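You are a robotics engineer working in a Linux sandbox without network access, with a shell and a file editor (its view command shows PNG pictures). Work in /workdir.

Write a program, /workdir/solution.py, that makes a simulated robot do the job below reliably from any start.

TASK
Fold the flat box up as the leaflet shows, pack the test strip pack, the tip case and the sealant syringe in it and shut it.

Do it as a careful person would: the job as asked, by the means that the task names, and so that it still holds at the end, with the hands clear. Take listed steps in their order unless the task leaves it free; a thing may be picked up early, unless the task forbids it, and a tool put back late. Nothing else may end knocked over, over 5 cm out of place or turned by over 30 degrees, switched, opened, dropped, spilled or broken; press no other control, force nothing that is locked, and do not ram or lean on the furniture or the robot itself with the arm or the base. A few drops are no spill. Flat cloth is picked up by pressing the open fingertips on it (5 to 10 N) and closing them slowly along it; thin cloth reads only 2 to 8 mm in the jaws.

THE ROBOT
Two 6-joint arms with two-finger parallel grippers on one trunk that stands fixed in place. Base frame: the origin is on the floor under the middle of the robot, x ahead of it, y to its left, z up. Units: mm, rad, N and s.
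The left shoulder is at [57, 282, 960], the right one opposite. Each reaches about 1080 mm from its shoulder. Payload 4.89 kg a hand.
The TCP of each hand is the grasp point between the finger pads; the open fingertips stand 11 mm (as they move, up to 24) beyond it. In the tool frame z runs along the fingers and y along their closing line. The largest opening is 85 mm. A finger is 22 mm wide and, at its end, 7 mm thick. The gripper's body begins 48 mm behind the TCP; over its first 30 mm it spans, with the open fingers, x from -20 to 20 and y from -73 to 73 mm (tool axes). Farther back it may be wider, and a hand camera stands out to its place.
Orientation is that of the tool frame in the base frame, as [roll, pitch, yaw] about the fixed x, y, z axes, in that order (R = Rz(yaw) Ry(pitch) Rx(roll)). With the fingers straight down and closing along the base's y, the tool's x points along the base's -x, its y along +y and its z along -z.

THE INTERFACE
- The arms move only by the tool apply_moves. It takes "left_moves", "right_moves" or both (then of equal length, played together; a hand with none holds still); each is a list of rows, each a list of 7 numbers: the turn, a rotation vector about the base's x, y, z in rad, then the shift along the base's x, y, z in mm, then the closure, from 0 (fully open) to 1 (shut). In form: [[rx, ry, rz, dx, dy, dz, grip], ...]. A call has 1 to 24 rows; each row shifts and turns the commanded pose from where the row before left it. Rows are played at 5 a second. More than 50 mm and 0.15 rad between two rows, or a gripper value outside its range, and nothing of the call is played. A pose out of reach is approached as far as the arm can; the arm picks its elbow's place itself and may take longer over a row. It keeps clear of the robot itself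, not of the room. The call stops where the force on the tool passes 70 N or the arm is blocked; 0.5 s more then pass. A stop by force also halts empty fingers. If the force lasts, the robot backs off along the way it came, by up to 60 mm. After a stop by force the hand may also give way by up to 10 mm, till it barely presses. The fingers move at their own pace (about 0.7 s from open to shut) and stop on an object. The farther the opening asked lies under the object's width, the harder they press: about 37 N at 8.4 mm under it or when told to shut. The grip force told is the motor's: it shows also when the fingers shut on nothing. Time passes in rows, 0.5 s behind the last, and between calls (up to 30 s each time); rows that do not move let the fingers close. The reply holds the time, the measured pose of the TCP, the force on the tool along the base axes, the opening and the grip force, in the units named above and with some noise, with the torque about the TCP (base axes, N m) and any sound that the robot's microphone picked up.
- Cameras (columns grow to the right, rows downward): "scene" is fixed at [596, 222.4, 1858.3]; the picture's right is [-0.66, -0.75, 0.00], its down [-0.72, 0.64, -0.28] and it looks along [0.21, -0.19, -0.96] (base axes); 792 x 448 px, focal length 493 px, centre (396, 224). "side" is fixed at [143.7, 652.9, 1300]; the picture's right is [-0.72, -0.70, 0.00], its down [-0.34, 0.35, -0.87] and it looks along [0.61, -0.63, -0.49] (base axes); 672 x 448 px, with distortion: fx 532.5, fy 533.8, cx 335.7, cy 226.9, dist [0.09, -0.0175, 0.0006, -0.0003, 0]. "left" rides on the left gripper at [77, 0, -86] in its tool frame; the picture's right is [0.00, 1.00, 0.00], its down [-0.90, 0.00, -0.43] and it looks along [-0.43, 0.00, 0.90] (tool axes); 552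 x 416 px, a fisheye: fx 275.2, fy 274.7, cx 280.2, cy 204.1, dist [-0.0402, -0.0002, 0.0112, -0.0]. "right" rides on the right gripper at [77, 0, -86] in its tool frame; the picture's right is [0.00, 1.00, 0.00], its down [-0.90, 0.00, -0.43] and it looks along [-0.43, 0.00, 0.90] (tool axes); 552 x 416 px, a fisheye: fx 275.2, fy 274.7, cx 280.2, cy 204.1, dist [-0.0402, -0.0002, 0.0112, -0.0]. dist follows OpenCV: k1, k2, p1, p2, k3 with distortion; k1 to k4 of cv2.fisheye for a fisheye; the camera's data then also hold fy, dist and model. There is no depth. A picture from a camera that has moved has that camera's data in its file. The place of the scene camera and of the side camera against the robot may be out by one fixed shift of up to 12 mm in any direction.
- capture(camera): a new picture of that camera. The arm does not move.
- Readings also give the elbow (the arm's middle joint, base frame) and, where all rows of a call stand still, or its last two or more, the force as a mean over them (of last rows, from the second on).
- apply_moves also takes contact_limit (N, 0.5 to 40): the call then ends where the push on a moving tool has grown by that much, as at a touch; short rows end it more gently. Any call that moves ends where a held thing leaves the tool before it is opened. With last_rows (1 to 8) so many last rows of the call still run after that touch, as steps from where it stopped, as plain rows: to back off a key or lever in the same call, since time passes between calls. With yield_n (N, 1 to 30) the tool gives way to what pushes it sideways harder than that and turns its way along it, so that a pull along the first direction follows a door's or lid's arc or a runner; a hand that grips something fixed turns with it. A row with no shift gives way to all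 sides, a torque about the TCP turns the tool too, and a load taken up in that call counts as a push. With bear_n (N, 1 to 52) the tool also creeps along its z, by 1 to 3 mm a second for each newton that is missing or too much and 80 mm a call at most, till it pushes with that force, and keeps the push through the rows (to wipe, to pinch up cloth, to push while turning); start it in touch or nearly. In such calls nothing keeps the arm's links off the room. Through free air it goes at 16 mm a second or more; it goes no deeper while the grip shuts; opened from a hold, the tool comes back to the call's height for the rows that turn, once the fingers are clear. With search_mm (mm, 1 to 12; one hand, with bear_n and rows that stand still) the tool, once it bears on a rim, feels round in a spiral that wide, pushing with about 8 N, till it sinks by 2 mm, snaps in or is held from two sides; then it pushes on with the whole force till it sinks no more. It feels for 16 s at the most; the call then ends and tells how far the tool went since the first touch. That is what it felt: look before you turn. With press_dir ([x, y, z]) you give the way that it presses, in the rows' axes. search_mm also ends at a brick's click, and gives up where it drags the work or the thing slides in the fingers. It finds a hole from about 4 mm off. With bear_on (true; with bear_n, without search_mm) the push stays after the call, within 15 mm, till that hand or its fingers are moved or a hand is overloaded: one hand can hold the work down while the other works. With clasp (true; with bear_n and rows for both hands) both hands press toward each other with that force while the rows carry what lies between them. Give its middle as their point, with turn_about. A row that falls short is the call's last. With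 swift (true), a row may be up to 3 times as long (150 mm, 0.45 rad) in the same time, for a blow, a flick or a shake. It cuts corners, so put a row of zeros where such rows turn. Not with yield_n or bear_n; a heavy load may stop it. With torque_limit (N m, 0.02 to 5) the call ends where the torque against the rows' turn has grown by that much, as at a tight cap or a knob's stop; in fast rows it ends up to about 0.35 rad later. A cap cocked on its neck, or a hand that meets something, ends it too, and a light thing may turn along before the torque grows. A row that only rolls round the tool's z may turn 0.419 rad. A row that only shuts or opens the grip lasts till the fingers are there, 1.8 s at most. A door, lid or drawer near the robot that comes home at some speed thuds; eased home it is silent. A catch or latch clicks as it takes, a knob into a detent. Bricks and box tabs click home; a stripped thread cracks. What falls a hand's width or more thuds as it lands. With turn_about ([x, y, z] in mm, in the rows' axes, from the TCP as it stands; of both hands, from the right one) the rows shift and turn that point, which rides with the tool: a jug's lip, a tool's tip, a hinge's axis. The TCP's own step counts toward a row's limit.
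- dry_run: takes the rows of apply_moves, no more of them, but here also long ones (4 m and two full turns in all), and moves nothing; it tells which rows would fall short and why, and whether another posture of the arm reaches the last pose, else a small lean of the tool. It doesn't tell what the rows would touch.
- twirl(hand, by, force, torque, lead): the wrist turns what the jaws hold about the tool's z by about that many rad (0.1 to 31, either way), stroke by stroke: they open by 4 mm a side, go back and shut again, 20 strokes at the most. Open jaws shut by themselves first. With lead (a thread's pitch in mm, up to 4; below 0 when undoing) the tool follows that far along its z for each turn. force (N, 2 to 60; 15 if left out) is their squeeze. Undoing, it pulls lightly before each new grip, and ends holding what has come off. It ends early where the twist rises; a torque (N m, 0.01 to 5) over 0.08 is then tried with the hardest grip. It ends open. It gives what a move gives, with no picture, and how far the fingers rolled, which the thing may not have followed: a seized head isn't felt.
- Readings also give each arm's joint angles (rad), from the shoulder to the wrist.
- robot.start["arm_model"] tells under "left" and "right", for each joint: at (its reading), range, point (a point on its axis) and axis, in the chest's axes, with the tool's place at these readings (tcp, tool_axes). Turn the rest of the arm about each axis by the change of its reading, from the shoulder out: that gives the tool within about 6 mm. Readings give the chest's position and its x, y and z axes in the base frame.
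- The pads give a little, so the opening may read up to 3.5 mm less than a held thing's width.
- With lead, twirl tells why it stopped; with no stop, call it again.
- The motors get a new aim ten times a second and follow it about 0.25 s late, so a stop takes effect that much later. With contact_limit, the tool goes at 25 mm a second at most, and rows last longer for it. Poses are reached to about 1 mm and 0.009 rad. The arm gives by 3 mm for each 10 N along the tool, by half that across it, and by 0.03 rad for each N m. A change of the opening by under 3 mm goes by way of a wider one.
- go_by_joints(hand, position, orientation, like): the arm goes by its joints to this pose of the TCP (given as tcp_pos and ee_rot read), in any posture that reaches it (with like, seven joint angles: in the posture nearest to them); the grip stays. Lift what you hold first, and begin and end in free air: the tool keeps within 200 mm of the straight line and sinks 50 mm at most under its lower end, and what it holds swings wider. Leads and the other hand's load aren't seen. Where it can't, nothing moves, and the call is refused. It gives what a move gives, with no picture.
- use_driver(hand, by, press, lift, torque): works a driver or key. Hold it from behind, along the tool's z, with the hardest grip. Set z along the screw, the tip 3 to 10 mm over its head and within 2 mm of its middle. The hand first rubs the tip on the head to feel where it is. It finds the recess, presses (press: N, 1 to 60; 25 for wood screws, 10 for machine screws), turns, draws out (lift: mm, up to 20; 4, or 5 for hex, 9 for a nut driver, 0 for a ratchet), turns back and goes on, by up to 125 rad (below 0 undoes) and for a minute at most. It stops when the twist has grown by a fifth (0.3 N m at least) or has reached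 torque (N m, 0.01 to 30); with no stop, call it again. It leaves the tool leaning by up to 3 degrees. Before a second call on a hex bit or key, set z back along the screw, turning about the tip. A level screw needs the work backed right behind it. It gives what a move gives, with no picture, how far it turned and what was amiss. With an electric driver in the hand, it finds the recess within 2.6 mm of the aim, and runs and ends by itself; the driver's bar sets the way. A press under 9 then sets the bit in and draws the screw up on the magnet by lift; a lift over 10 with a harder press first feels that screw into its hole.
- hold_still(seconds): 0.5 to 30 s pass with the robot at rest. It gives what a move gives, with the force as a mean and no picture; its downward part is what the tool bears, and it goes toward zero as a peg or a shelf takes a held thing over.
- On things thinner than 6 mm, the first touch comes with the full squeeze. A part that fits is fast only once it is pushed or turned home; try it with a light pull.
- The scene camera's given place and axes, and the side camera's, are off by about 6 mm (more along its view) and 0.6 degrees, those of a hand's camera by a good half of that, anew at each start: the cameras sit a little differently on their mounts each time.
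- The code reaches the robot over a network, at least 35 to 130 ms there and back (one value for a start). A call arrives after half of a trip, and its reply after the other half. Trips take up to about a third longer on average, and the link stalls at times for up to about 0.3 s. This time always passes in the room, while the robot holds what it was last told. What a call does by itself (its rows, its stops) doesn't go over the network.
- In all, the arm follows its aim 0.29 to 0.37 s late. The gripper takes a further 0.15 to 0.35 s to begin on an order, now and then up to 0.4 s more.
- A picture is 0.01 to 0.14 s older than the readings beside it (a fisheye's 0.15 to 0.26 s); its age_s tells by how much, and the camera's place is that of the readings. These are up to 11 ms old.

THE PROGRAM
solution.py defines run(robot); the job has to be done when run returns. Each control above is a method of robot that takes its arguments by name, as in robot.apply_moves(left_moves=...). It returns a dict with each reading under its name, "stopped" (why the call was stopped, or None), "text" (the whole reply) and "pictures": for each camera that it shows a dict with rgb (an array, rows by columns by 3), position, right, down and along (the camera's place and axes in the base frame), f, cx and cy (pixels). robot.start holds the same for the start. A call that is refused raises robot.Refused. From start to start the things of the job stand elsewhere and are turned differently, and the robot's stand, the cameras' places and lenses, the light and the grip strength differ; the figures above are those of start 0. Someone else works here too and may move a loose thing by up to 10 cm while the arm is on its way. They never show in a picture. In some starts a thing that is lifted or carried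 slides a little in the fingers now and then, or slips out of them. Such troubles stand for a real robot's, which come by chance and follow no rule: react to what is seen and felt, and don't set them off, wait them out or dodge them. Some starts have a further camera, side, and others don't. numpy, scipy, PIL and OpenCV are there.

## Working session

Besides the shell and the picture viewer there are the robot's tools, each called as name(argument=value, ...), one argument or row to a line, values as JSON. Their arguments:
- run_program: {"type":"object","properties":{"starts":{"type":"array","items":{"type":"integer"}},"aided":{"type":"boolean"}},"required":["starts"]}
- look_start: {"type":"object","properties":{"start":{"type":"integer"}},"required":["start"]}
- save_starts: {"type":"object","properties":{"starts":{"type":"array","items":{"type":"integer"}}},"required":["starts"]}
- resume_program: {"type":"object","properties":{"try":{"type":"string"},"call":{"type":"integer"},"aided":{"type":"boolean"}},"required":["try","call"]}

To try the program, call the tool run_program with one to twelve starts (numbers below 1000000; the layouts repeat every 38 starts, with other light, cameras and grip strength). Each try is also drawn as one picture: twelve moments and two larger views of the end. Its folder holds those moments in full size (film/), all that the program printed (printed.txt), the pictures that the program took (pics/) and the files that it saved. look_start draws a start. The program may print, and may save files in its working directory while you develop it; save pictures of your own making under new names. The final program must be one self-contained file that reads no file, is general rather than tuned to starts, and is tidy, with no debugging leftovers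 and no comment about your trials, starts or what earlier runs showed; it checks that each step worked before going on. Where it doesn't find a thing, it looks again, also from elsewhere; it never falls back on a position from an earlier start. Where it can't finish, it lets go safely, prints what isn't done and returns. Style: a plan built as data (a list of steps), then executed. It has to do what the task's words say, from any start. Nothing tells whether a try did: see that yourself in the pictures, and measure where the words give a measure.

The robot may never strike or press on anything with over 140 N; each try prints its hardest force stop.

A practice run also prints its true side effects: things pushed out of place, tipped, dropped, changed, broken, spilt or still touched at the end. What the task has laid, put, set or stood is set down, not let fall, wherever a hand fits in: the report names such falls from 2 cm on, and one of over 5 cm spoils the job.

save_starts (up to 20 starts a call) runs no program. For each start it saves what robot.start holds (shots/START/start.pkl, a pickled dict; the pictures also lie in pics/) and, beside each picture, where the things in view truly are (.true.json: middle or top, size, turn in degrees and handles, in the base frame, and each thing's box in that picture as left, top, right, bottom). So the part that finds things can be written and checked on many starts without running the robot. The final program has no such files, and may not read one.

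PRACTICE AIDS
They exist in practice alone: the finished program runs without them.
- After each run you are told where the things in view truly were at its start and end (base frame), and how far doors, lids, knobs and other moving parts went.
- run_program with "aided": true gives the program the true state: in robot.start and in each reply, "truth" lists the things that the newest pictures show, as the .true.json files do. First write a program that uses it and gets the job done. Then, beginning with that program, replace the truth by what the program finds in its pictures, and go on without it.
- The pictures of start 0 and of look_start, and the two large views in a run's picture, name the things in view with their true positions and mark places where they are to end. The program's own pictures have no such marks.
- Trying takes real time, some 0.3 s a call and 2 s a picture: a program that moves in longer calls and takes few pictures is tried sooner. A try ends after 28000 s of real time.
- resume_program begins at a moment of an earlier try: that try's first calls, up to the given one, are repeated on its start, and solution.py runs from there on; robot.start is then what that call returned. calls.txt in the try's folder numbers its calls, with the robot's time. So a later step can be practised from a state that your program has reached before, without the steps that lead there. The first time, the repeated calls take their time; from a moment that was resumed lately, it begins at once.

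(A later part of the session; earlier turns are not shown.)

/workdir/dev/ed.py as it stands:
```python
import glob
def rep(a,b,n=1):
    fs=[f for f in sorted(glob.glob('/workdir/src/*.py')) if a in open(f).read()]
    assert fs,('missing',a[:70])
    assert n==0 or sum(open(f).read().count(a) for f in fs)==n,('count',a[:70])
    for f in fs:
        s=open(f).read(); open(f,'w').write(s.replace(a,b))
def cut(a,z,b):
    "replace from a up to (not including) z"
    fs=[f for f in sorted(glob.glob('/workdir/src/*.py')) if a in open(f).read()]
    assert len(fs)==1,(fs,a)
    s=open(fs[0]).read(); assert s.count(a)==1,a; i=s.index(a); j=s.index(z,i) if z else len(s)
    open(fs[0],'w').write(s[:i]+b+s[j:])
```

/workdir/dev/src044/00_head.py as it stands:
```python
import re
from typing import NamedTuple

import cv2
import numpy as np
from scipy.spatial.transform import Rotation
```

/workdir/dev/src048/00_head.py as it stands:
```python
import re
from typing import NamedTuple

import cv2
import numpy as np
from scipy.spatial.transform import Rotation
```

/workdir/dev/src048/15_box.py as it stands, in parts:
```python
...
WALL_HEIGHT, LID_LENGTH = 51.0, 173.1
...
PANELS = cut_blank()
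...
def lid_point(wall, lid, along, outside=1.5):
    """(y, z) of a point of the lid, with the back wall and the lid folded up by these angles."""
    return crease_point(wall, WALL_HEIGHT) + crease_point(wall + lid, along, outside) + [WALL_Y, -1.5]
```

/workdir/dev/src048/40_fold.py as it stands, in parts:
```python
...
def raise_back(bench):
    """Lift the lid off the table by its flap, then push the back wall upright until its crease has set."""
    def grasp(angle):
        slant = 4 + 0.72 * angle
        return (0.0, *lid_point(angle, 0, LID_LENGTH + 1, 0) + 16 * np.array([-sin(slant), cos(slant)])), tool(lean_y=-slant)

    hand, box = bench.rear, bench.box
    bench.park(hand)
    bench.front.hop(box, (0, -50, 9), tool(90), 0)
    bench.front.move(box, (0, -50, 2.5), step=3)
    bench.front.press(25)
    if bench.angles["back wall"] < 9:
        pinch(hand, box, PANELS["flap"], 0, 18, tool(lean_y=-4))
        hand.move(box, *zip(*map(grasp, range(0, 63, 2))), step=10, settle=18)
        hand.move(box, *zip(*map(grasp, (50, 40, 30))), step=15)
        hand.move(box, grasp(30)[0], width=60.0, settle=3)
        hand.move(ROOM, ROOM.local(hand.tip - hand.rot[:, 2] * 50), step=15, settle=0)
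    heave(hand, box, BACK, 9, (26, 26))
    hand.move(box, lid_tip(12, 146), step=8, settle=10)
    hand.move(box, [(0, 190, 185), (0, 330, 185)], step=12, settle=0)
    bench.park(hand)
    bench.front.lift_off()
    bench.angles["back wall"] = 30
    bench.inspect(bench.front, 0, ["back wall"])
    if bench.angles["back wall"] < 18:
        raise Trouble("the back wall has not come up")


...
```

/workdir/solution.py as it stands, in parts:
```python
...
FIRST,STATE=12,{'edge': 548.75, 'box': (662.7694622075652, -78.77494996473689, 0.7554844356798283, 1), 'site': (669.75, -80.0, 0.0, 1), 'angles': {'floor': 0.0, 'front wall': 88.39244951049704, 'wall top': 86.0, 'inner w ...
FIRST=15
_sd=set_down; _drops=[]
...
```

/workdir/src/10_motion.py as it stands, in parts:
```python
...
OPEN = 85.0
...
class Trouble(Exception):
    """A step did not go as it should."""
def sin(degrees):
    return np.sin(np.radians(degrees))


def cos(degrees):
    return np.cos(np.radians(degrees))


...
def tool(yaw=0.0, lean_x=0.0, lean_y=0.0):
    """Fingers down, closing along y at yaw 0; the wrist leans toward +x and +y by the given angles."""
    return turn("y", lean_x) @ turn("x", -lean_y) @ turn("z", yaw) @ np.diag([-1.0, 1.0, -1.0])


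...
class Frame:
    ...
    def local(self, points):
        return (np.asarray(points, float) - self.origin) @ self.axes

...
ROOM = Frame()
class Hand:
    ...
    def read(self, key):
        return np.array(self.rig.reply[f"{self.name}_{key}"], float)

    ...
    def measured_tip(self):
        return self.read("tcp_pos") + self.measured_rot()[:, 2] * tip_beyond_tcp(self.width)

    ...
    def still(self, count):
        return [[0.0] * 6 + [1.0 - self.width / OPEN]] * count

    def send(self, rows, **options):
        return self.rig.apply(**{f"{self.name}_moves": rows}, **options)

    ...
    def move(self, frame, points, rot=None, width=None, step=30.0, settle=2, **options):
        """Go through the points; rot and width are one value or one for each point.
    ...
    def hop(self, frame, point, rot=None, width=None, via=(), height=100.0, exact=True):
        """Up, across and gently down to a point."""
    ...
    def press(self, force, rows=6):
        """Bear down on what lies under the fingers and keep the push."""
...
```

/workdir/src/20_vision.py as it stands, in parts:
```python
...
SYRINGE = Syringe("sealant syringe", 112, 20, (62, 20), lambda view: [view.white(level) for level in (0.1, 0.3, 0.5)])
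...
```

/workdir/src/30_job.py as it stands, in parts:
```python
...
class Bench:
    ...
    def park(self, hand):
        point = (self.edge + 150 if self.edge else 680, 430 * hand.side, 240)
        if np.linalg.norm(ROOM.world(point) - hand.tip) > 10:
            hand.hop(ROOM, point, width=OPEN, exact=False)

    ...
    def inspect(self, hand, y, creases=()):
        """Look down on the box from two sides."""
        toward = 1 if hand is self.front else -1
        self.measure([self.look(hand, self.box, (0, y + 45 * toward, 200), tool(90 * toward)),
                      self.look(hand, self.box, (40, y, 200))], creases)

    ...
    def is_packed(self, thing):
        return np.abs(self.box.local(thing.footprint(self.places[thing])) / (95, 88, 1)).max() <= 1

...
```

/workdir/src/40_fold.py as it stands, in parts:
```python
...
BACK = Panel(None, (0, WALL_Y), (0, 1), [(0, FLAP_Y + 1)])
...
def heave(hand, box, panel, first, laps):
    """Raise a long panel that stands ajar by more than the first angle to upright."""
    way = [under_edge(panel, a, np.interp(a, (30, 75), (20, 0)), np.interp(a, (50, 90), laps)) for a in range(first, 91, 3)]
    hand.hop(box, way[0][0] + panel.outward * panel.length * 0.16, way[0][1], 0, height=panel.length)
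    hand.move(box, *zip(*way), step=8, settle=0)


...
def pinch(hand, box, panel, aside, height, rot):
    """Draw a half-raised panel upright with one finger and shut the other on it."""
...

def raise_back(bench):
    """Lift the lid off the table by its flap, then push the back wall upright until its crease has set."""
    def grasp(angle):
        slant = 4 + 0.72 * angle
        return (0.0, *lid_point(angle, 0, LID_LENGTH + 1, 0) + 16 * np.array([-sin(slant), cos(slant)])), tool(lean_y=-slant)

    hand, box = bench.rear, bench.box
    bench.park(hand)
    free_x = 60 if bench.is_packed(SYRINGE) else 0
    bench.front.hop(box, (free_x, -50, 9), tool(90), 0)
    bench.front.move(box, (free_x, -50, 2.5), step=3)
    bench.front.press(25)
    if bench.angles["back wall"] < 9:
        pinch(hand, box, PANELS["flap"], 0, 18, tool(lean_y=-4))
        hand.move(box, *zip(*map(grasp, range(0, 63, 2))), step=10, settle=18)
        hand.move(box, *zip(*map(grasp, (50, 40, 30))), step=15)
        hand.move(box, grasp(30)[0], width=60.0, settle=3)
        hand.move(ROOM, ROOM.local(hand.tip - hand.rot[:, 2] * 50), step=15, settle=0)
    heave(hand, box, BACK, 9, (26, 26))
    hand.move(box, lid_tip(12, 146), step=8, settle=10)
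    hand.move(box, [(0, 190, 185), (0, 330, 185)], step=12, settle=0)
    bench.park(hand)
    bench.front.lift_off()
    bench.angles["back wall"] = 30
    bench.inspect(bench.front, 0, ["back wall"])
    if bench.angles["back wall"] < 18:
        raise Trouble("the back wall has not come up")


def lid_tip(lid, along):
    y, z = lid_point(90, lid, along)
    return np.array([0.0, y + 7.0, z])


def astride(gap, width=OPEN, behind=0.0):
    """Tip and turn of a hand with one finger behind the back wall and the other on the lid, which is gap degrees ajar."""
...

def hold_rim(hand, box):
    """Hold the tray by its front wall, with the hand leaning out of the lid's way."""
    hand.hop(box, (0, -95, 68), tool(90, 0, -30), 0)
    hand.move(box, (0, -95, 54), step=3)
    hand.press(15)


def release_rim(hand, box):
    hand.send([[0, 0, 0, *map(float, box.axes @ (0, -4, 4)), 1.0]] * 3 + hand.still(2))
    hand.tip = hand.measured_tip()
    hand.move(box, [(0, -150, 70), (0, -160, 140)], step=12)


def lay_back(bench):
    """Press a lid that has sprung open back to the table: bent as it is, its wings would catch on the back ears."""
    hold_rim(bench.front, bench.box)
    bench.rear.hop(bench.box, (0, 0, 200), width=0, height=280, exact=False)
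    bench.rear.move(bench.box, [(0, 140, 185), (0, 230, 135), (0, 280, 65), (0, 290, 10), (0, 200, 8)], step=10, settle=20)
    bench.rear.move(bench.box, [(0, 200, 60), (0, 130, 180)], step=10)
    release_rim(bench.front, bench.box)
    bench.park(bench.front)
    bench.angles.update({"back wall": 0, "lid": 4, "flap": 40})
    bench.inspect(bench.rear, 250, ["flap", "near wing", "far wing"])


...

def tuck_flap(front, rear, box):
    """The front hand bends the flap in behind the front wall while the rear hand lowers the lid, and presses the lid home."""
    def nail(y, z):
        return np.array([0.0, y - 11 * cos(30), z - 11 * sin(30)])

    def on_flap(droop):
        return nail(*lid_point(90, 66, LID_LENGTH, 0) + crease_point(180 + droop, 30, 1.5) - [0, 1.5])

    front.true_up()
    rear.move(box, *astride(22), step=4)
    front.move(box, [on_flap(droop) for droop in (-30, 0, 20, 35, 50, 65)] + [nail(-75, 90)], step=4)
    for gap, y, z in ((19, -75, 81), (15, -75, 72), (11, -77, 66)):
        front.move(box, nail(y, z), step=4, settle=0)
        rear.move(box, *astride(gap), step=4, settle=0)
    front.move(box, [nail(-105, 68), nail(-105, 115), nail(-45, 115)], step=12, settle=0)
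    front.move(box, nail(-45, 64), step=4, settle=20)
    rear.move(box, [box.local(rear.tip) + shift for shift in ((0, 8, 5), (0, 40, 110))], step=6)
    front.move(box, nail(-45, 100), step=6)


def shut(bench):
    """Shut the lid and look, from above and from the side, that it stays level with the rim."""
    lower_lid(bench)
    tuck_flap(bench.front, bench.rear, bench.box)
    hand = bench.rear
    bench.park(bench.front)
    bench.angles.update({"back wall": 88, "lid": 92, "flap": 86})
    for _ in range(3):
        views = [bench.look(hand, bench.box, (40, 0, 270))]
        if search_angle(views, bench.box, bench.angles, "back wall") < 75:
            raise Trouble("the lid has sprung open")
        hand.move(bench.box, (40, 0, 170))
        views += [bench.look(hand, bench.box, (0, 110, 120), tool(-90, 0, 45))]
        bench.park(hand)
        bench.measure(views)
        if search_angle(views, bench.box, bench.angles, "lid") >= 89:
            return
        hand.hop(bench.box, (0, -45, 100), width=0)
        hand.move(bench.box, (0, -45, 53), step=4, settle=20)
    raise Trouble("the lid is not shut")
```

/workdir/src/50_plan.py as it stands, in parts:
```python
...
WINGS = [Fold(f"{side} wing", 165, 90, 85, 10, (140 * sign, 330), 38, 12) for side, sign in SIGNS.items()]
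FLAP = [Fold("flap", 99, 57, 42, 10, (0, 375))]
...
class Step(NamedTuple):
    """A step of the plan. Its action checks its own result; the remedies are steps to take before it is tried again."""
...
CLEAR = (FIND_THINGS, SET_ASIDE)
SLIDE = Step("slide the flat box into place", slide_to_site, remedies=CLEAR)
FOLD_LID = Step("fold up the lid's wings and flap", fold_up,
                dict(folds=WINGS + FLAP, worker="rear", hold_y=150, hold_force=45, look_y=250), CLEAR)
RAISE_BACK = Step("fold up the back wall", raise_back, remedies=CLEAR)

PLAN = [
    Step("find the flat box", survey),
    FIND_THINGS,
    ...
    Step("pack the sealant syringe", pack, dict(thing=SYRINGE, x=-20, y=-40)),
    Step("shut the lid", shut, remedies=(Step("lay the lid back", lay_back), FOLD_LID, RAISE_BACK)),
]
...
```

```bash
cd /workdir && rm -rf dev/src054; cp -r src dev/src054; cat > dev/x.py <<'E'
exec(open('dev/ed.py').read())
cut('def raise_back(','def lid_tip(','''def raise_back(bench):
    """Draw the lid up by its flap until the back wall is upright, and keep it there until the crease has set."""
    def grasp(angle):
        slant = 4 + 0.72 * min(angle, 62)
        return (0.0, *lid_point(angle, 0, LID_LENGTH + 1, 0) + 16 * np.array([-sin(slant), cos(slant)])), tool(lean_y=-slant)

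    hand, box = bench.rear, bench.box
    bench.park(hand)
    hold_rim(bench.front, box)
    pinch(hand, box, PANELS["flap"], 0, 18, tool(lean_y=-4))
    hand.move(box, *zip(*map(grasp, range(0, 89, 2))), step=10, settle=20)
    hand.move(box, *zip(*map(grasp, range(80, 39, -10))), step=15)
    hand.move(box, grasp(40)[0], width=60.0, settle=3)
    hand.move(ROOM, ROOM.local(hand.tip - hand.rot[:, 2] * 50), step=15, settle=0)
    bench.park(hand)
    release_rim(bench.front, box)
    bench.angles["back wall"] = 33
    bench.inspect(bench.front, 0, ["back wall", "lid"])
    if bench.angles["back wall"] < 18:
        raise Trouble("the back wall has not come up")


''')
rep('RAISE_BACK = Step("fold up the back wall", raise_back, remedies=CLEAR)','''LAY_BACK = Step("lay the lid back", lay_back)
RAISE_BACK = Step("fold up the back wall", raise_back, remedies=(*CLEAR, LAY_BACK, FOLD_LID))''')
rep('(Step("lay the lid back", lay_back), FOLD_LID, RAISE_BACK)','(LAY_BACK, FOLD_LID, RAISE_BACK)')
rep('Press a lid that has sprung open back to the table: bent as it is, its wings would catch on the back ears.','Press the lid and the back wall flat on the table, so that they can be folded anew.')
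E
python3 dev/x.py; sed -i 's/^FIRST=15/FIRST=11/' dev/x1.txt; X="$(cat dev/x1.txt)" dev/mk 048_start85 8
```

```text
/workdir/runs/048_start85 call 367
```

resume_program(
  try="048_start85",
  call=367,
  aided=true,
)

```text
start 85: the program ran to its end; ended at 1509 s after 281 calls; force stops 0; side effects: none; picture: runs/055_start85/film.png
truly, at the start (base frame, mm): flat box middle [794.0, -70.0, 741.0], turned 17.0 degrees; test strip pack middle [758.0, 383.0, 749.0], turned -118.0 degrees; flat box inside top [793.0, -68.0, 743.0], turned 17.0 degrees; tip case middle [912.0, -399.0, 750.0], turned 71.0 degrees; sealant syringe middle [689.0, -409.0, 750.0], turned 1.0 degrees; flat box left front ear middle [710.0, -217.0, 741.0], turned to -0.0 degrees (shut 90.0, open 0.0); flat box left side middle [677.0, -105.0, 741.0], turned to 0.0 degrees (shut 90.0, open 0.0); flat box left lid wing middle [620.0, 121.0, 741.0], turned to 0.0 degrees (shut 90.0, open 0.0); flat box left back ear middle [643.0, 7.0, 741.0], turned to 0.0 degrees (shut 90.0, open 0.0); flat box wall top middle [835.0, -210.0, 741.0], turned to -0.0 degrees (shut 90.0, open 0.0); flat box inner wall middle [844.0, -237.0, 741.0], turned to -0.0 degrees (shut 90.0, open 0.0); flat box front wall middle [827.0, -182.0, 741.0], turned to -0.0 degrees (shut 90.0, open 0.0); flat box lid middle [728.0, 150.0, 741.0], turned to 0.0 degrees (shut 90.0, open 0.0); flat box lid flap middle [697.0, 253.0, 741.0], turned to 0.0 degrees (shut 90.0, open 0.0); flat box back wall middle [760.0, 43.0, 741.0], turned to -0.0 degrees (shut 90.0, open 0.0); flat box right lid wing middle [834.0, 185.0, 741.0], turned to 0.0 degrees (shut 90.0, open 0.0)
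truly, at the end (base frame, mm): flat box middle [664.0, -63.0, 741.0], turned 1.0 degrees; test strip pack middle [636.0, -10.0, 752.0], turned -179.0 degrees; flat box inside top [664.0, -61.0, 743.0], turned 1.0 degrees; tip case middle [707.0, -59.0, 753.0], turned 2.0 degrees; sealant syringe middle [649.0, -104.0, 753.0], turned 91.0 degrees; flat box lid flap middle [657.0, 245.0, 830.0], turned to 58.6 degrees (shut 90.0, open 0.0); flat box right lid wing middle [750.0, 159.0, 799.0], turned to 92.8 degrees (shut 90.0, open 0.0); flat box wall top middle [666.0, -151.0, 793.0], turned to 88.5 degrees (shut 90.0, open 0.0); flat box lid middle [659.0, 160.0, 779.0], turned to 13.5 degrees (shut 90.0, open 0.0); flat box front wall middle [666.0, -155.0, 767.0], turned to 89.4 degrees (shut 90.0, open 0.0); flat box left lid wing middle [568.0, 154.0, 799.0], turned to 90.7 degrees (shut 90.0, open 0.0); flat box right front ear middle [734.0, -150.0, 767.0], turned to 89.6 degrees (shut 90.0, open 0.0); flat box inner wall middle [666.0, -147.0, 768.0], turned to 90.7 degrees (shut 90.0, open 0.0); flat box left front ear middle [599.0, -153.0, 767.0], turned to 89.6 degrees (shut 90.0, open 0.0); flat box right side middle [761.0, -61.0, 767.0], turned to 89.1 degrees (shut 90.0, open 0.0); flat box left side middle [567.0, -65.0, 767.0], turned to 89.1 degrees (shut 90.0, open 0.0)
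truly, parts that move: flat box left front ear turns from 90 (shut) to 0 (open) degrees: -0 at the start, -0 to 156.7 on the way, 89.6 at the end; flat box left side turns from 90 (shut) to 0 (open) degrees: 0 at the start, -0.1 to 92 on the way, 89.1 at the end; flat box left lid wing turns from 90 (shut) to 0 (open) degrees: 0 at the start, -0.3 to 157.3 on the way, 90.7 at the end; flat box left back ear turns from 90 (shut) to 0 (open) degrees: 0 at the start, 0 to 157.8 on the way, 88.8 at the end; flat box wall top turns from 90 (shut) to 0 (open) degrees: -0 at the start, -0 to 98.2 on the way, 88.5 at the end; flat box inner wall turns from 90 (shut) to 0 (open) degrees: -0 at the start, -0.2 to 110.6 on the way, 90.7 at the end; flat box front wall turns from 90 (shut) to 0 (open) degrees: -0 at the start, -0 to 94.9 on the way, 89.4 at the end; flat box lid turns from 90 (shut) to 0 (open) degrees: 0 at the start, -0.1 to 89.3 on the way, 13.5 at the end
shut the lid: the lid has sprung open
shut the lid: the back wall has not come up
shut the lid: the back wall has not come up
Not done: shut the lid
```

```bash
cd /workdir && dev/st 055 11 'LID=|BW=|FL=|box=|FIT' | sed -E 's/ [0-9]+s / /; s/true.*//' | tr -s ' ' | tr '\n' '|' | cut -c1-900; dev/br 055
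```

```text
== 055_start85|#379 l 1,302,17 F 0,1,1 w57 FL=74 |#380 l 0,315,17 F 1,1,1 w11 FL=87 |#381 l 1,315,17 F 1,-0,0 w3 box=(664,-76,741,1,0) FL=93 |#382 l 1,238,176 F 0,1,0 w3 box=(664,-75,744,1,2) FL=75 LID=26 |#383 l 1,88,236 F -1,0,1 w3 box=(664,-74,746,1,3) FL=42 LID=36 |#385 l 1,256,158 F -0,-0,-0 w3 box=(664,-73,742,1,0) FL=78 LID=19 |#386 l 1,256,158 F -0,0,-0 w60 box=(664,-73,741,1,0) FL=56 LID=15 |#389 l 48,506,240 F -0,1,0 w85 BW=24 |FIT#396 664.0 -73.2 1.3 q0.97 {'back wall': 22, 'lid': 17} |FIT#396 664.0 -73.2 1.3 q0.97 {'back wall': 22, 'lid': 17} |
== 055_start85 21:58
|S11@367 22,17; 22,17; |S12@396 22; 22; |S13@417 22; 22; |S14@438 22; 22; |S15@457 21,18; 21,18; 32,92,92; 32,92,92; 93,95,61; 93,95,61; 9,12; 8,12; 61,93,95; 61,93,95; 8,12; 8,12; 
PRINT shut the lid: the lid has sprung open
FIT#537 664.2 -69.0 0.7 q0.64  true (664, -76, 741, 1, 0)
PRINT shut the lid: the back wall has not come up
PRINT shut the lid: the back wall has not come up
```

```bash
cd /workdir && cp dev/src054/*.py src/; cat > dev/x.py <<'E'
exec(open('dev/ed.py').read())
rep('''    free_x = 60 if bench.is_packed(SYRINGE) else 0
    bench.front.hop(box, (free_x, -50, 9), tool(90), 0)
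    bench.front.move(box, (free_x, -50, 2.5), step=3)
''','''    bench.front.hop(box, (0, -50, 9), tool(90), 0)
    bench.front.move(box, (0, -50, 2.5), step=3)
''')
cut('def hold_rim(','def tuck_flap(','''def bring_over(hand, box, creased):
    """Push the back wall upright and the lid half shut.

    A lid that is creased already is not pushed before the wall is up, or its wings would catch on the back ears.
    """
    if creased:
        hand.hop(box, (0, 260, 16), tool(lean_y=50), 0)
        way = [((0, 125, 16), 50), ((0, 111, 27), 50), ((0, 100, 38), 45), ((0, 99, 57), 45), (lid_tip(56, 25), 30)]
    else:
        heave(hand, box, BACK, 9, (26, 26))
        way = [(lid_tip(lid, along), 10) for lid, along in ((15, 146), (30, 146), (42, 130))]
    for point, lean in [*way, (lid_tip(52, 100), 10)]:
        if hand.move(box, point, tool(lean_y=lean), step=8, contact_limit=15):
            raise Trouble("the lid catches")


def lower_lid(bench):
    """While the front hand holds the tray's rim, the rear hand lowers the lid and keeps it ajar, astride the back wall."""
    front, rear = bench.front, bench.rear
    bench.park(rear)
    bench.inspect(front, 0, ["back wall", "lid"])
    box = bench.box
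    front.hop(box, (0, -95, 68), tool(90, 0, -30), 0)
    front.move(box, (0, -95, 54), step=3)
    front.press(15)
    bring_over(rear, box, bench.angles["lid"] > 25)
    for width in (0, 20, 40, 60, OPEN):
        rear.move(box, *astride(32, width, 10), width=width, step=5, settle=1)
    rear.move(box, *astride(32), step=3)
    front.send([[0, 0, 0, *map(float, box.axes @ (0, -4, 4)), 1.0]] * 3 + front.still(2))
    front.tip = front.measured_tip()
    front.move(box, [(0, -150, 70), (0, -160, 140)], step=12)


''')
rep('''            raise Trouble("the lid has sprung open")''','''            bench.angles.update({"back wall": 46, "lid": 49, "flap": 45})
            raise Trouble("the lid has sprung open")''')
rep('shut, remedies=(Step("lay the lid back", lay_back), FOLD_LID, RAISE_BACK))','shut)')
cut('FOLD_LID = Step(','\nPLAN = [','')
rep('''    FOLD_LID,
    RAISE_BACK,
''','''    Step("fold up the lid's wings and flap", fold_up,
         dict(folds=WINGS + FLAP, worker="rear", hold_y=150, hold_force=45, look_y=250), CLEAR),
    Step("fold up the back wall", raise_back, remedies=CLEAR),
''')
E
python3 dev/x.py; sed -i 's/^FIRST=11/FIRST=15/' dev/x1.txt; X="$(cat dev/x1.txt)" dev/mk 048_start85 12
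```

```text
/workdir/runs/048_start85 call 465
```

resume_program(
  try="048_start85",
  call=465,
  aided=true,
)

```text
start 85: the program ran to its end; ended at 1444 s after 158 calls; force stops 0; side effects: none; picture: runs/056_start85/film.png
truly, at the start (base frame, mm): flat box middle [794.0, -70.0, 741.0], turned 17.0 degrees; test strip pack middle [758.0, 383.0, 749.0], turned -118.0 degrees; flat box inside top [793.0, -68.0, 743.0], turned 17.0 degrees; tip case middle [912.0, -399.0, 750.0], turned 71.0 degrees; sealant syringe middle [689.0, -409.0, 750.0], turned 1.0 degrees; flat box left front ear middle [710.0, -217.0, 741.0], turned to -0.0 degrees (shut 90.0, open 0.0); flat box left side middle [677.0, -105.0, 741.0], turned to 0.0 degrees (shut 90.0, open 0.0); flat box left lid wing middle [620.0, 121.0, 741.0], turned to 0.0 degrees (shut 90.0, open 0.0); flat box left back ear middle [643.0, 7.0, 741.0], turned to 0.0 degrees (shut 90.0, open 0.0); flat box wall top middle [835.0, -210.0, 741.0], turned to -0.0 degrees (shut 90.0, open 0.0); flat box inner wall middle [844.0, -237.0, 741.0], turned to -0.0 degrees (shut 90.0, open 0.0); flat box front wall middle [827.0, -182.0, 741.0], turned to -0.0 degrees (shut 90.0, open 0.0); flat box lid middle [728.0, 150.0, 741.0], turned to 0.0 degrees (shut 90.0, open 0.0); flat box lid flap middle [697.0, 253.0, 741.0], turned to 0.0 degrees (shut 90.0, open 0.0); flat box back wall middle [760.0, 43.0, 741.0], turned to -0.0 degrees (shut 90.0, open 0.0); flat box right lid wing middle [834.0, 185.0, 741.0], turned to 0.0 degrees (shut 90.0, open 0.0)
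truly, at the end (base frame, mm): flat box middle [664.0, -85.0, 741.0], turned 1.0 degrees; test strip pack middle [640.0, -30.0, 752.0], turned -179.0 degrees; flat box inside top [664.0, -83.0, 743.0], turned 1.0 degrees; tip case middle [712.0, -81.0, 753.0], turned 0.0 degrees; sealant syringe middle [648.0, -125.0, 753.0], turned 91.0 degrees; flat box wall top middle [665.0, -174.0, 793.0], turned to 88.5 degrees (shut 90.0, open 0.0); flat box front wall middle [665.0, -177.0, 767.0], turned to 89.4 degrees (shut 90.0, open 0.0); flat box right front ear middle [732.0, -173.0, 767.0], turned to 89.6 degrees (shut 90.0, open 0.0); flat box inner wall middle [665.0, -170.0, 768.0], turned to 90.7 degrees (shut 90.0, open 0.0); flat box lid flap middle [663.0, -40.0, 960.0], turned to 18.9 degrees (shut 90.0, open 0.0); flat box right side middle [761.0, -84.0, 767.0], turned to 89.1 degrees (shut 90.0, open 0.0); flat box left side middle [567.0, -86.0, 767.0], turned to 89.1 degrees (shut 90.0, open 0.0); flat box right lid wing middle [754.0, -14.0, 859.0], turned to 92.0 degrees (shut 90.0, open 0.0); flat box lid middle [663.0, 5.0, 863.0], turned to 58.0 degrees (shut 90.0, open 0.0)
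truly, parts that move: flat box left front ear turns from 90 (shut) to 0 (open) degrees: -0 at the start, -0 to -0 on the way, -0 at the end; flat box left side turns from 90 (shut) to 0 (open) degrees: 0 at the start, 0 to 89.1 on the way, 89.1 at the end; flat box left lid wing turns from 90 (shut) to 0 (open) degrees: 0 at the start, 0 to 90.9 on the way, 90 at the end; flat box left back ear turns from 90 (shut) to 0 (open) degrees: 0 at the start, 0 to 92.5 on the way, 88.3 at the end; flat box wall top turns from 90 (shut) to 0 (open) degrees: -0 at the start, -0 to 89 on the way, 88.5 at the end; flat box inner wall turns from 90 (shut) to 0 (open) degrees: -0 at the start, -0 to 90.7 on the way, 90.7 at the end; flat box front wall turns from 90 (shut) to 0 (open) degrees: -0 at the start, -0 to 90.5 on the way, 89.4 at the end; flat box lid turns from 90 (shut) to 0 (open) degrees: 0 at the start, -0.6 to 91.4 on the way, 58 at the end
shut the lid: the lid has sprung open
shut the lid: the lid has sprung open
shut the lid: the lid has sprung open
Not done: shut the lid
```

```bash
cd /workdir && sed -n '/sprung/,$p' runs/056*/log.txt | grep -E 'LID=|BW=|FIT|PRINT|!!|ANG' | sed -E 's/ [0-9]+s / /; s/true.*//; s/ (case|pack|syringe)=[^ ]*//g; s/!!.*/!!/' | tr -s ' ' | tr '\n' '|' | cut -c1-1600
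```

```text
PRINT shut the lid: the lid has sprung open|#516 r 1,45,200 F 1,-0,-1 w85 LID=54 BW=49 |#518 r 41,0,199 F -0,-1,-0 w85 FL=22 LID=52 BW=45 |FIT#519 663.1 -80.7 0.9 q0.84 {'back wall': 47, 'lid': 50} |ANG back wall 41.0|ANG lid 49.0|FIT#519 663.1 -80.7 0.9 q0.87 {'back wall': 56, 'lid': 35} |#531 l 0,112,26 F 0,-0,-0 w0 BW=66 |#532 l 0,101,38 F 1,0,-1 w0 BW=84 LID=54 |#533 l -0,100,56 F 0,1,0 w0 BW=77 LID=57 |#534 l 2,79,67 F -0,1,2 w0 BW=83 LID=62 |#536 l 2,39,85 F 1,-0,0 w0 LID=68 |#537 l 3,46,79 F 1,-1,1 w20 LID=74 BW=85 |#539 l 3,61,66 F 1,0,4 w64 LID=71 |#540 l 2,69,61 F 0,-1,11 w82 LID=68 |#541 l 3,63,60 F -0,7,4 w86 BW=91 LID=60 RBE=93 LBE=92 |#542 r -2,-108,56 F -0,-0,-0 w0 box=(664,-83,741,1,0) BW=86 LID=64 RBE=91 |#545 l 2,56,54 F -1,1,-0 w85 box=(663,-85,741,1,0) LID=74 RBE=89 LBE=89 |#546 r 1,-103,101 F -0,-0,0 w0 FL=36 LID=76 |#547 r 1,-86,83 F -1,1,0 w0 FL=34 LID=83 |#548 r 1,-86,76 F -0,0,0 w0 LID=85 |#550 r 2,-86,66 F 1,-1,0 w0 LID=88 |#554 r -0,-55,109 F 0,0,0 w0 LID=83 FL=30 |#555 r -0,-55,62 F -1,-1,8 w0 BW=88 FL=3 LID=91 |#558 r -0,-55,96 F 1,-1,-0 w0 FL=18 LID=80 BW=86 |#559 r -0,-55,241 F -0,1,-0 w0 LID=57 BW=59 |#561 l 3,91,268 F 0,-1,-0 w85 BW=54 |ANG back wall 24.0|PRINT shut the lid: the lid has sprung open|#570 r -1,46,198 F -0,-1,-0 w84 box=(663,-85,741,1,0) FL=20 LID=54 BW=48 |#572 r 39,-0,199 F 0,-0,-0 w84 LID=51 BW=45 |FIT#573 663.6 -84.4 0.8 q0.83 {'back wall': 48, 'lid': 48} |ANG back wall 40.0|ANG lid 48.0|FIT#573 663.6 -84.4 0.8 q0.77 {'back wall': 45, 'lid': 52} |#584 l -1,112,27 F -0,1,-1 w0 BW=66 |#585 l -2,101,38 F -0,1,-0 w0 BW=84 LID=5
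```

```bash
cd /workdir && wc -l src/*.py && cat src/00_head.py src/10_motion.py
```

```text
    8 src/00_head.py
  226 src/10_motion.py
   75 src/15_box.py
  263 src/20_vision.py
  293 src/30_job.py
  316 src/40_fold.py
   62 src/50_plan.py
 1243 total
import re
from contextlib import suppress
from typing import Callable, NamedTuple

import cv2
import numpy as np
from scipy.spatial.transform import Rotation

TABLE = 740.0
OPEN = 85.0
REACH = 912.0
UP = np.array([0.0, 0.0, 1.0])


class Trouble(Exception):
    """A step did not go as it should."""


def sin(degrees):
    return np.sin(np.radians(degrees))


def cos(degrees):
    return np.cos(np.radians(degrees))


def turn(axis, degrees):
    return Rotation.from_euler(axis, degrees, degrees=True).as_matrix()


def tool(yaw=0.0, lean_x=0.0, lean_y=0.0):
    """Fingers down, closing along y at yaw 0; the wrist leans toward +x and +y by the given angles."""
    return turn("y", lean_x) @ turn("x", -lean_y) @ turn("z", yaw) @ np.diag([-1.0, 1.0, -1.0])


def tip_beyond_tcp(width):
    """The fingers swing on links, so their ends stand farther out the more they are shut."""
    return 24.0 - 0.935 * (56.94 - np.sqrt(57.15 ** 2 - (width / 2 - 4.9) ** 2))


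def rows_played(stopped, sent):
    told = re.search(r"row (\d+)", stopped or "")
    return min(int(told.group(1)), sent) if told else sent


class Frame:
    """A frame on the table; with mirror -1 its y axis is reversed."""

    def __init__(self, x=0.0, y=0.0, yaw=0.0, mirror=1):
        self.x, self.y, self.yaw, self.mirror = x, y, yaw, mirror
        self.origin = np.array([x, y, TABLE])
        self.axes = turn("z", yaw) @ np.diag([1.0, mirror, 1.0])

    def world(self, points):
        return np.asarray(points, float) @ self.axes.T + self.origin

    def local(self, points):
        return (np.asarray(points, float) - self.origin) @ self.axes

    def world_rot(self, rot):
        return self.axes @ rot @ np.diag([1.0, self.mirror, 1.0])


ROOM = Frame()


class Hand:
    """One arm, steered by the point midway between the ends of its fingers."""

    def __init__(self, rig, name):
        self.rig, self.name = rig, name
        self.side = 1 if name == "left" else -1
        self.width, self.load_from = OPEN, None
        self.resync()

    def read(self, key):
        return np.array(self.rig.reply[f"{self.name}_{key}"], float)

    def measured_rot(self):
        return Rotation.from_euler("xyz", self.read("ee_rot")).as_matrix()

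    def measured_tip(self):
        return self.read("tcp_pos") + self.measured_rot()[:, 2] * tip_beyond_tcp(self.width)

    def resync(self):
        self.tip, self.rot = self.measured_tip(), self.measured_rot()

    def force(self, frame=ROOM):
        return self.read("ft_force") @ frame.axes

    def stretch(self, points):
        """How far out the arm has to reach for these points of the table."""
        return np.linalg.norm(np.asarray(points)[..., :2] - (60.0, 420.0 * self.side), axis=-1)

    def still(self, count):
        return [[0.0] * 6 + [1.0 - self.width / OPEN]] * count

    def send(self, rows, **options):
        return self.rig.apply(**{f"{self.name}_moves": rows}, **options)

    def wait(self, rows=3):
        self.send(self.still(rows))

    def rows_to(self, tip, rot, width, step):
        """Rows that carry the commanded pose straight to the given one."""
        swing = Rotation.from_matrix(rot @ self.rot.T).as_rotvec()
        count = int(max(1, np.ceil(np.linalg.norm(tip - self.tip) / step),
                        np.ceil(np.linalg.norm(swing) / min(0.12, step / 80))))
        rows = []
        before = self.tip - self.rot[:, 2] * tip_beyond_tcp(self.width)
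        for part in np.arange(1, count + 1) / count:
            opening = self.width + part * (width - self.width)
            along = Rotation.from_rotvec(swing * part).apply(self.rot[:, 2])
            tcp = self.tip + part * (tip - self.tip) - along * tip_beyond_tcp(opening)
            rows.append([float(v) for v in (*swing / count, *tcp - before, np.clip(1 - opening / OPEN, 0, 1))])
            before = tcp
        self.tip, self.rot, self.width = tip, rot, float(width)
        return rows

    def move(self, frame, points, rot=None, width=None, step=30.0, settle=2, **options):
        """Go through the points; rot and width are one value or one for each point.

        Returns whether a contact_limit ended the move; any other stop is Trouble.
        """
        points = np.reshape(points, (-1, 3))
        rots = [self.rot] if rot is None else [frame.world_rot(r) for r in np.reshape(rot, (-1, 3, 3))]
        rots = np.broadcast_to(rots, (len(points), 3, 3))
        widths = np.broadcast_to(self.width if width is None else width, len(points))
        goals = list(zip(frame.world(points), rots, widths))
        for _ in range(5):
            rows, owners = [], []
            for number, (point, to_rot, to_width) in enumerate(goals):
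                rows += self.rows_to(point, to_rot.copy(), to_width, step)
                owners += [number] * (len(rows) - len(owners))
            stopped, row = self.play(rows + self.still(settle), **options)
            if not stopped:
                return False
            if "contact_limit" in options and "as much as was asked" in stopped:
                return True
            if "left the tool" not in stopped or self.load_from:
                break
            goals = goals[owners[min(row, len(owners) - 1)]:]
        raise Trouble(f"the {self.name} arm {stopped}")

    def play(self, rows, **options):
        """Send any number of rows; returns why and in which row they were stopped."""
        for first in range(0, len(rows), 24):
            chunk = rows[first:first + 24]
            stopped = self.send(chunk, **options)
            if stopped:
                row = rows_played(stopped, len(chunk)) - 1
                self.width = OPEN * (1 - chunk[row][6])
                self.wait()
                self.resync()
                return stopped, first + row
        return None, len(rows)

    def true_up(self):
        """In free air: take out what the arm is off from where it should be."""
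        for _ in range(2):
            shift = self.tip - self.measured_tip()
            swing = Rotation.from_matrix(self.rot @ self.measured_rot().T).as_rotvec()
            if np.linalg.norm(shift) < 0.9 and np.linalg.norm(swing) < 0.012:
                break
            self.send([[*map(float, swing), *map(float, shift), 1.0 - self.width / OPEN]] + self.still(2))

    def grip(self, width):
        """Set the opening while the wrist stands still; returns the opening that results."""
        self.tip = self.tip + self.rot[:, 2] * (tip_beyond_tcp(width) - tip_beyond_tcp(self.width))
        self.width = float(width)
        self.wait(4)
        return float(self.read("grip_width"))

    def hop(self, frame, point, rot=None, width=None, via=(), height=100.0, exact=True):
        """Up, across and gently down to a point."""
        x, y, z = frame.local(self.tip)
        height = max(height, point[2])
        if z < height - 1:
            self.move(frame, (x, y, height), settle=0)
        rot = tool() if rot is None else rot
        if self.rot[0, 0] + frame.world_rot(rot)[0, 0] > -0.5 and self.rot[1, 0] * frame.world_rot(rot)[1, 0] < 0:
            self.move(ROOM, ROOM.local(self.tip), tool(), settle=0)
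        self.move(frame, [(*p[:2], height) for p in (*via, point)], rot, width, step=40)
        if point[2] < height and self.move(frame, point, step=25, contact_limit=12):
            raise Trouble(f"something is in the way of the {self.name} hand")
        if exact:
            self.true_up()

    def press(self, force, rows=6):
        """Bear down on what lies under the fingers and keep the push."""
        push = {"bear_n": force, "bear_on": True, "press_dir": [0, 0, -1]}
        self.send(self.still(rows), **push)
        for _ in range(2):
            drift = self.force() * [1, 1, 0]
            if np.linalg.norm(drift) < 2.5:
                break
            self.send([[0.0, 0.0, 0.0, *map(float, drift / 3), 1 - self.width / OPEN]] + self.still(4), **push)
        self.tip = self.measured_tip()

    def lift_off(self, shift=(0, 0, 30)):
        self.move(ROOM, ROOM.local(self.tip) + shift, step=5, settle=3)
        self.tip = self.measured_tip()


class Rig:
    def __init__(self, robot):
        self.robot, self.reply, self.heard_click = robot, robot.start, False
        self.left, self.right = self.hands = Hand(self, "left"), Hand(self, "right")

    def apply(self, **arguments):
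        """Move the arms; returns why they were stopped, or None."""
        try:
            self.reply = self.robot.apply_moves(**arguments)
        except self.robot.Refused as refusal:
            raise Trouble(f"a move was refused: {refusal}") from refusal
        self.heard_click |= "click" in self.reply["text"]
        return self.reply["stopped"]

    def move_both(self, frames, poses):
        """Keep each hand at its (hand, point, turn) in a frame that moves on from row to row."""
        frames = frames + frames[-1:] * 3
        while frames:
            stopped = self.apply(**{
                f"{hand.name}_moves": [hand.rows_to(frame.world(point), frame.world_rot(rot), hand.width, 50)[0]
                                       for frame in frames[:24]] for hand, point, rot in poses})
            if stopped:
                for hand in self.hands:
                    hand.wait()
                    hand.resync()
                if "left the tool" not in stopped:
                    raise Trouble(f"the arms {stopped}")
            frames = frames[rows_played(stopped, 24):]
```

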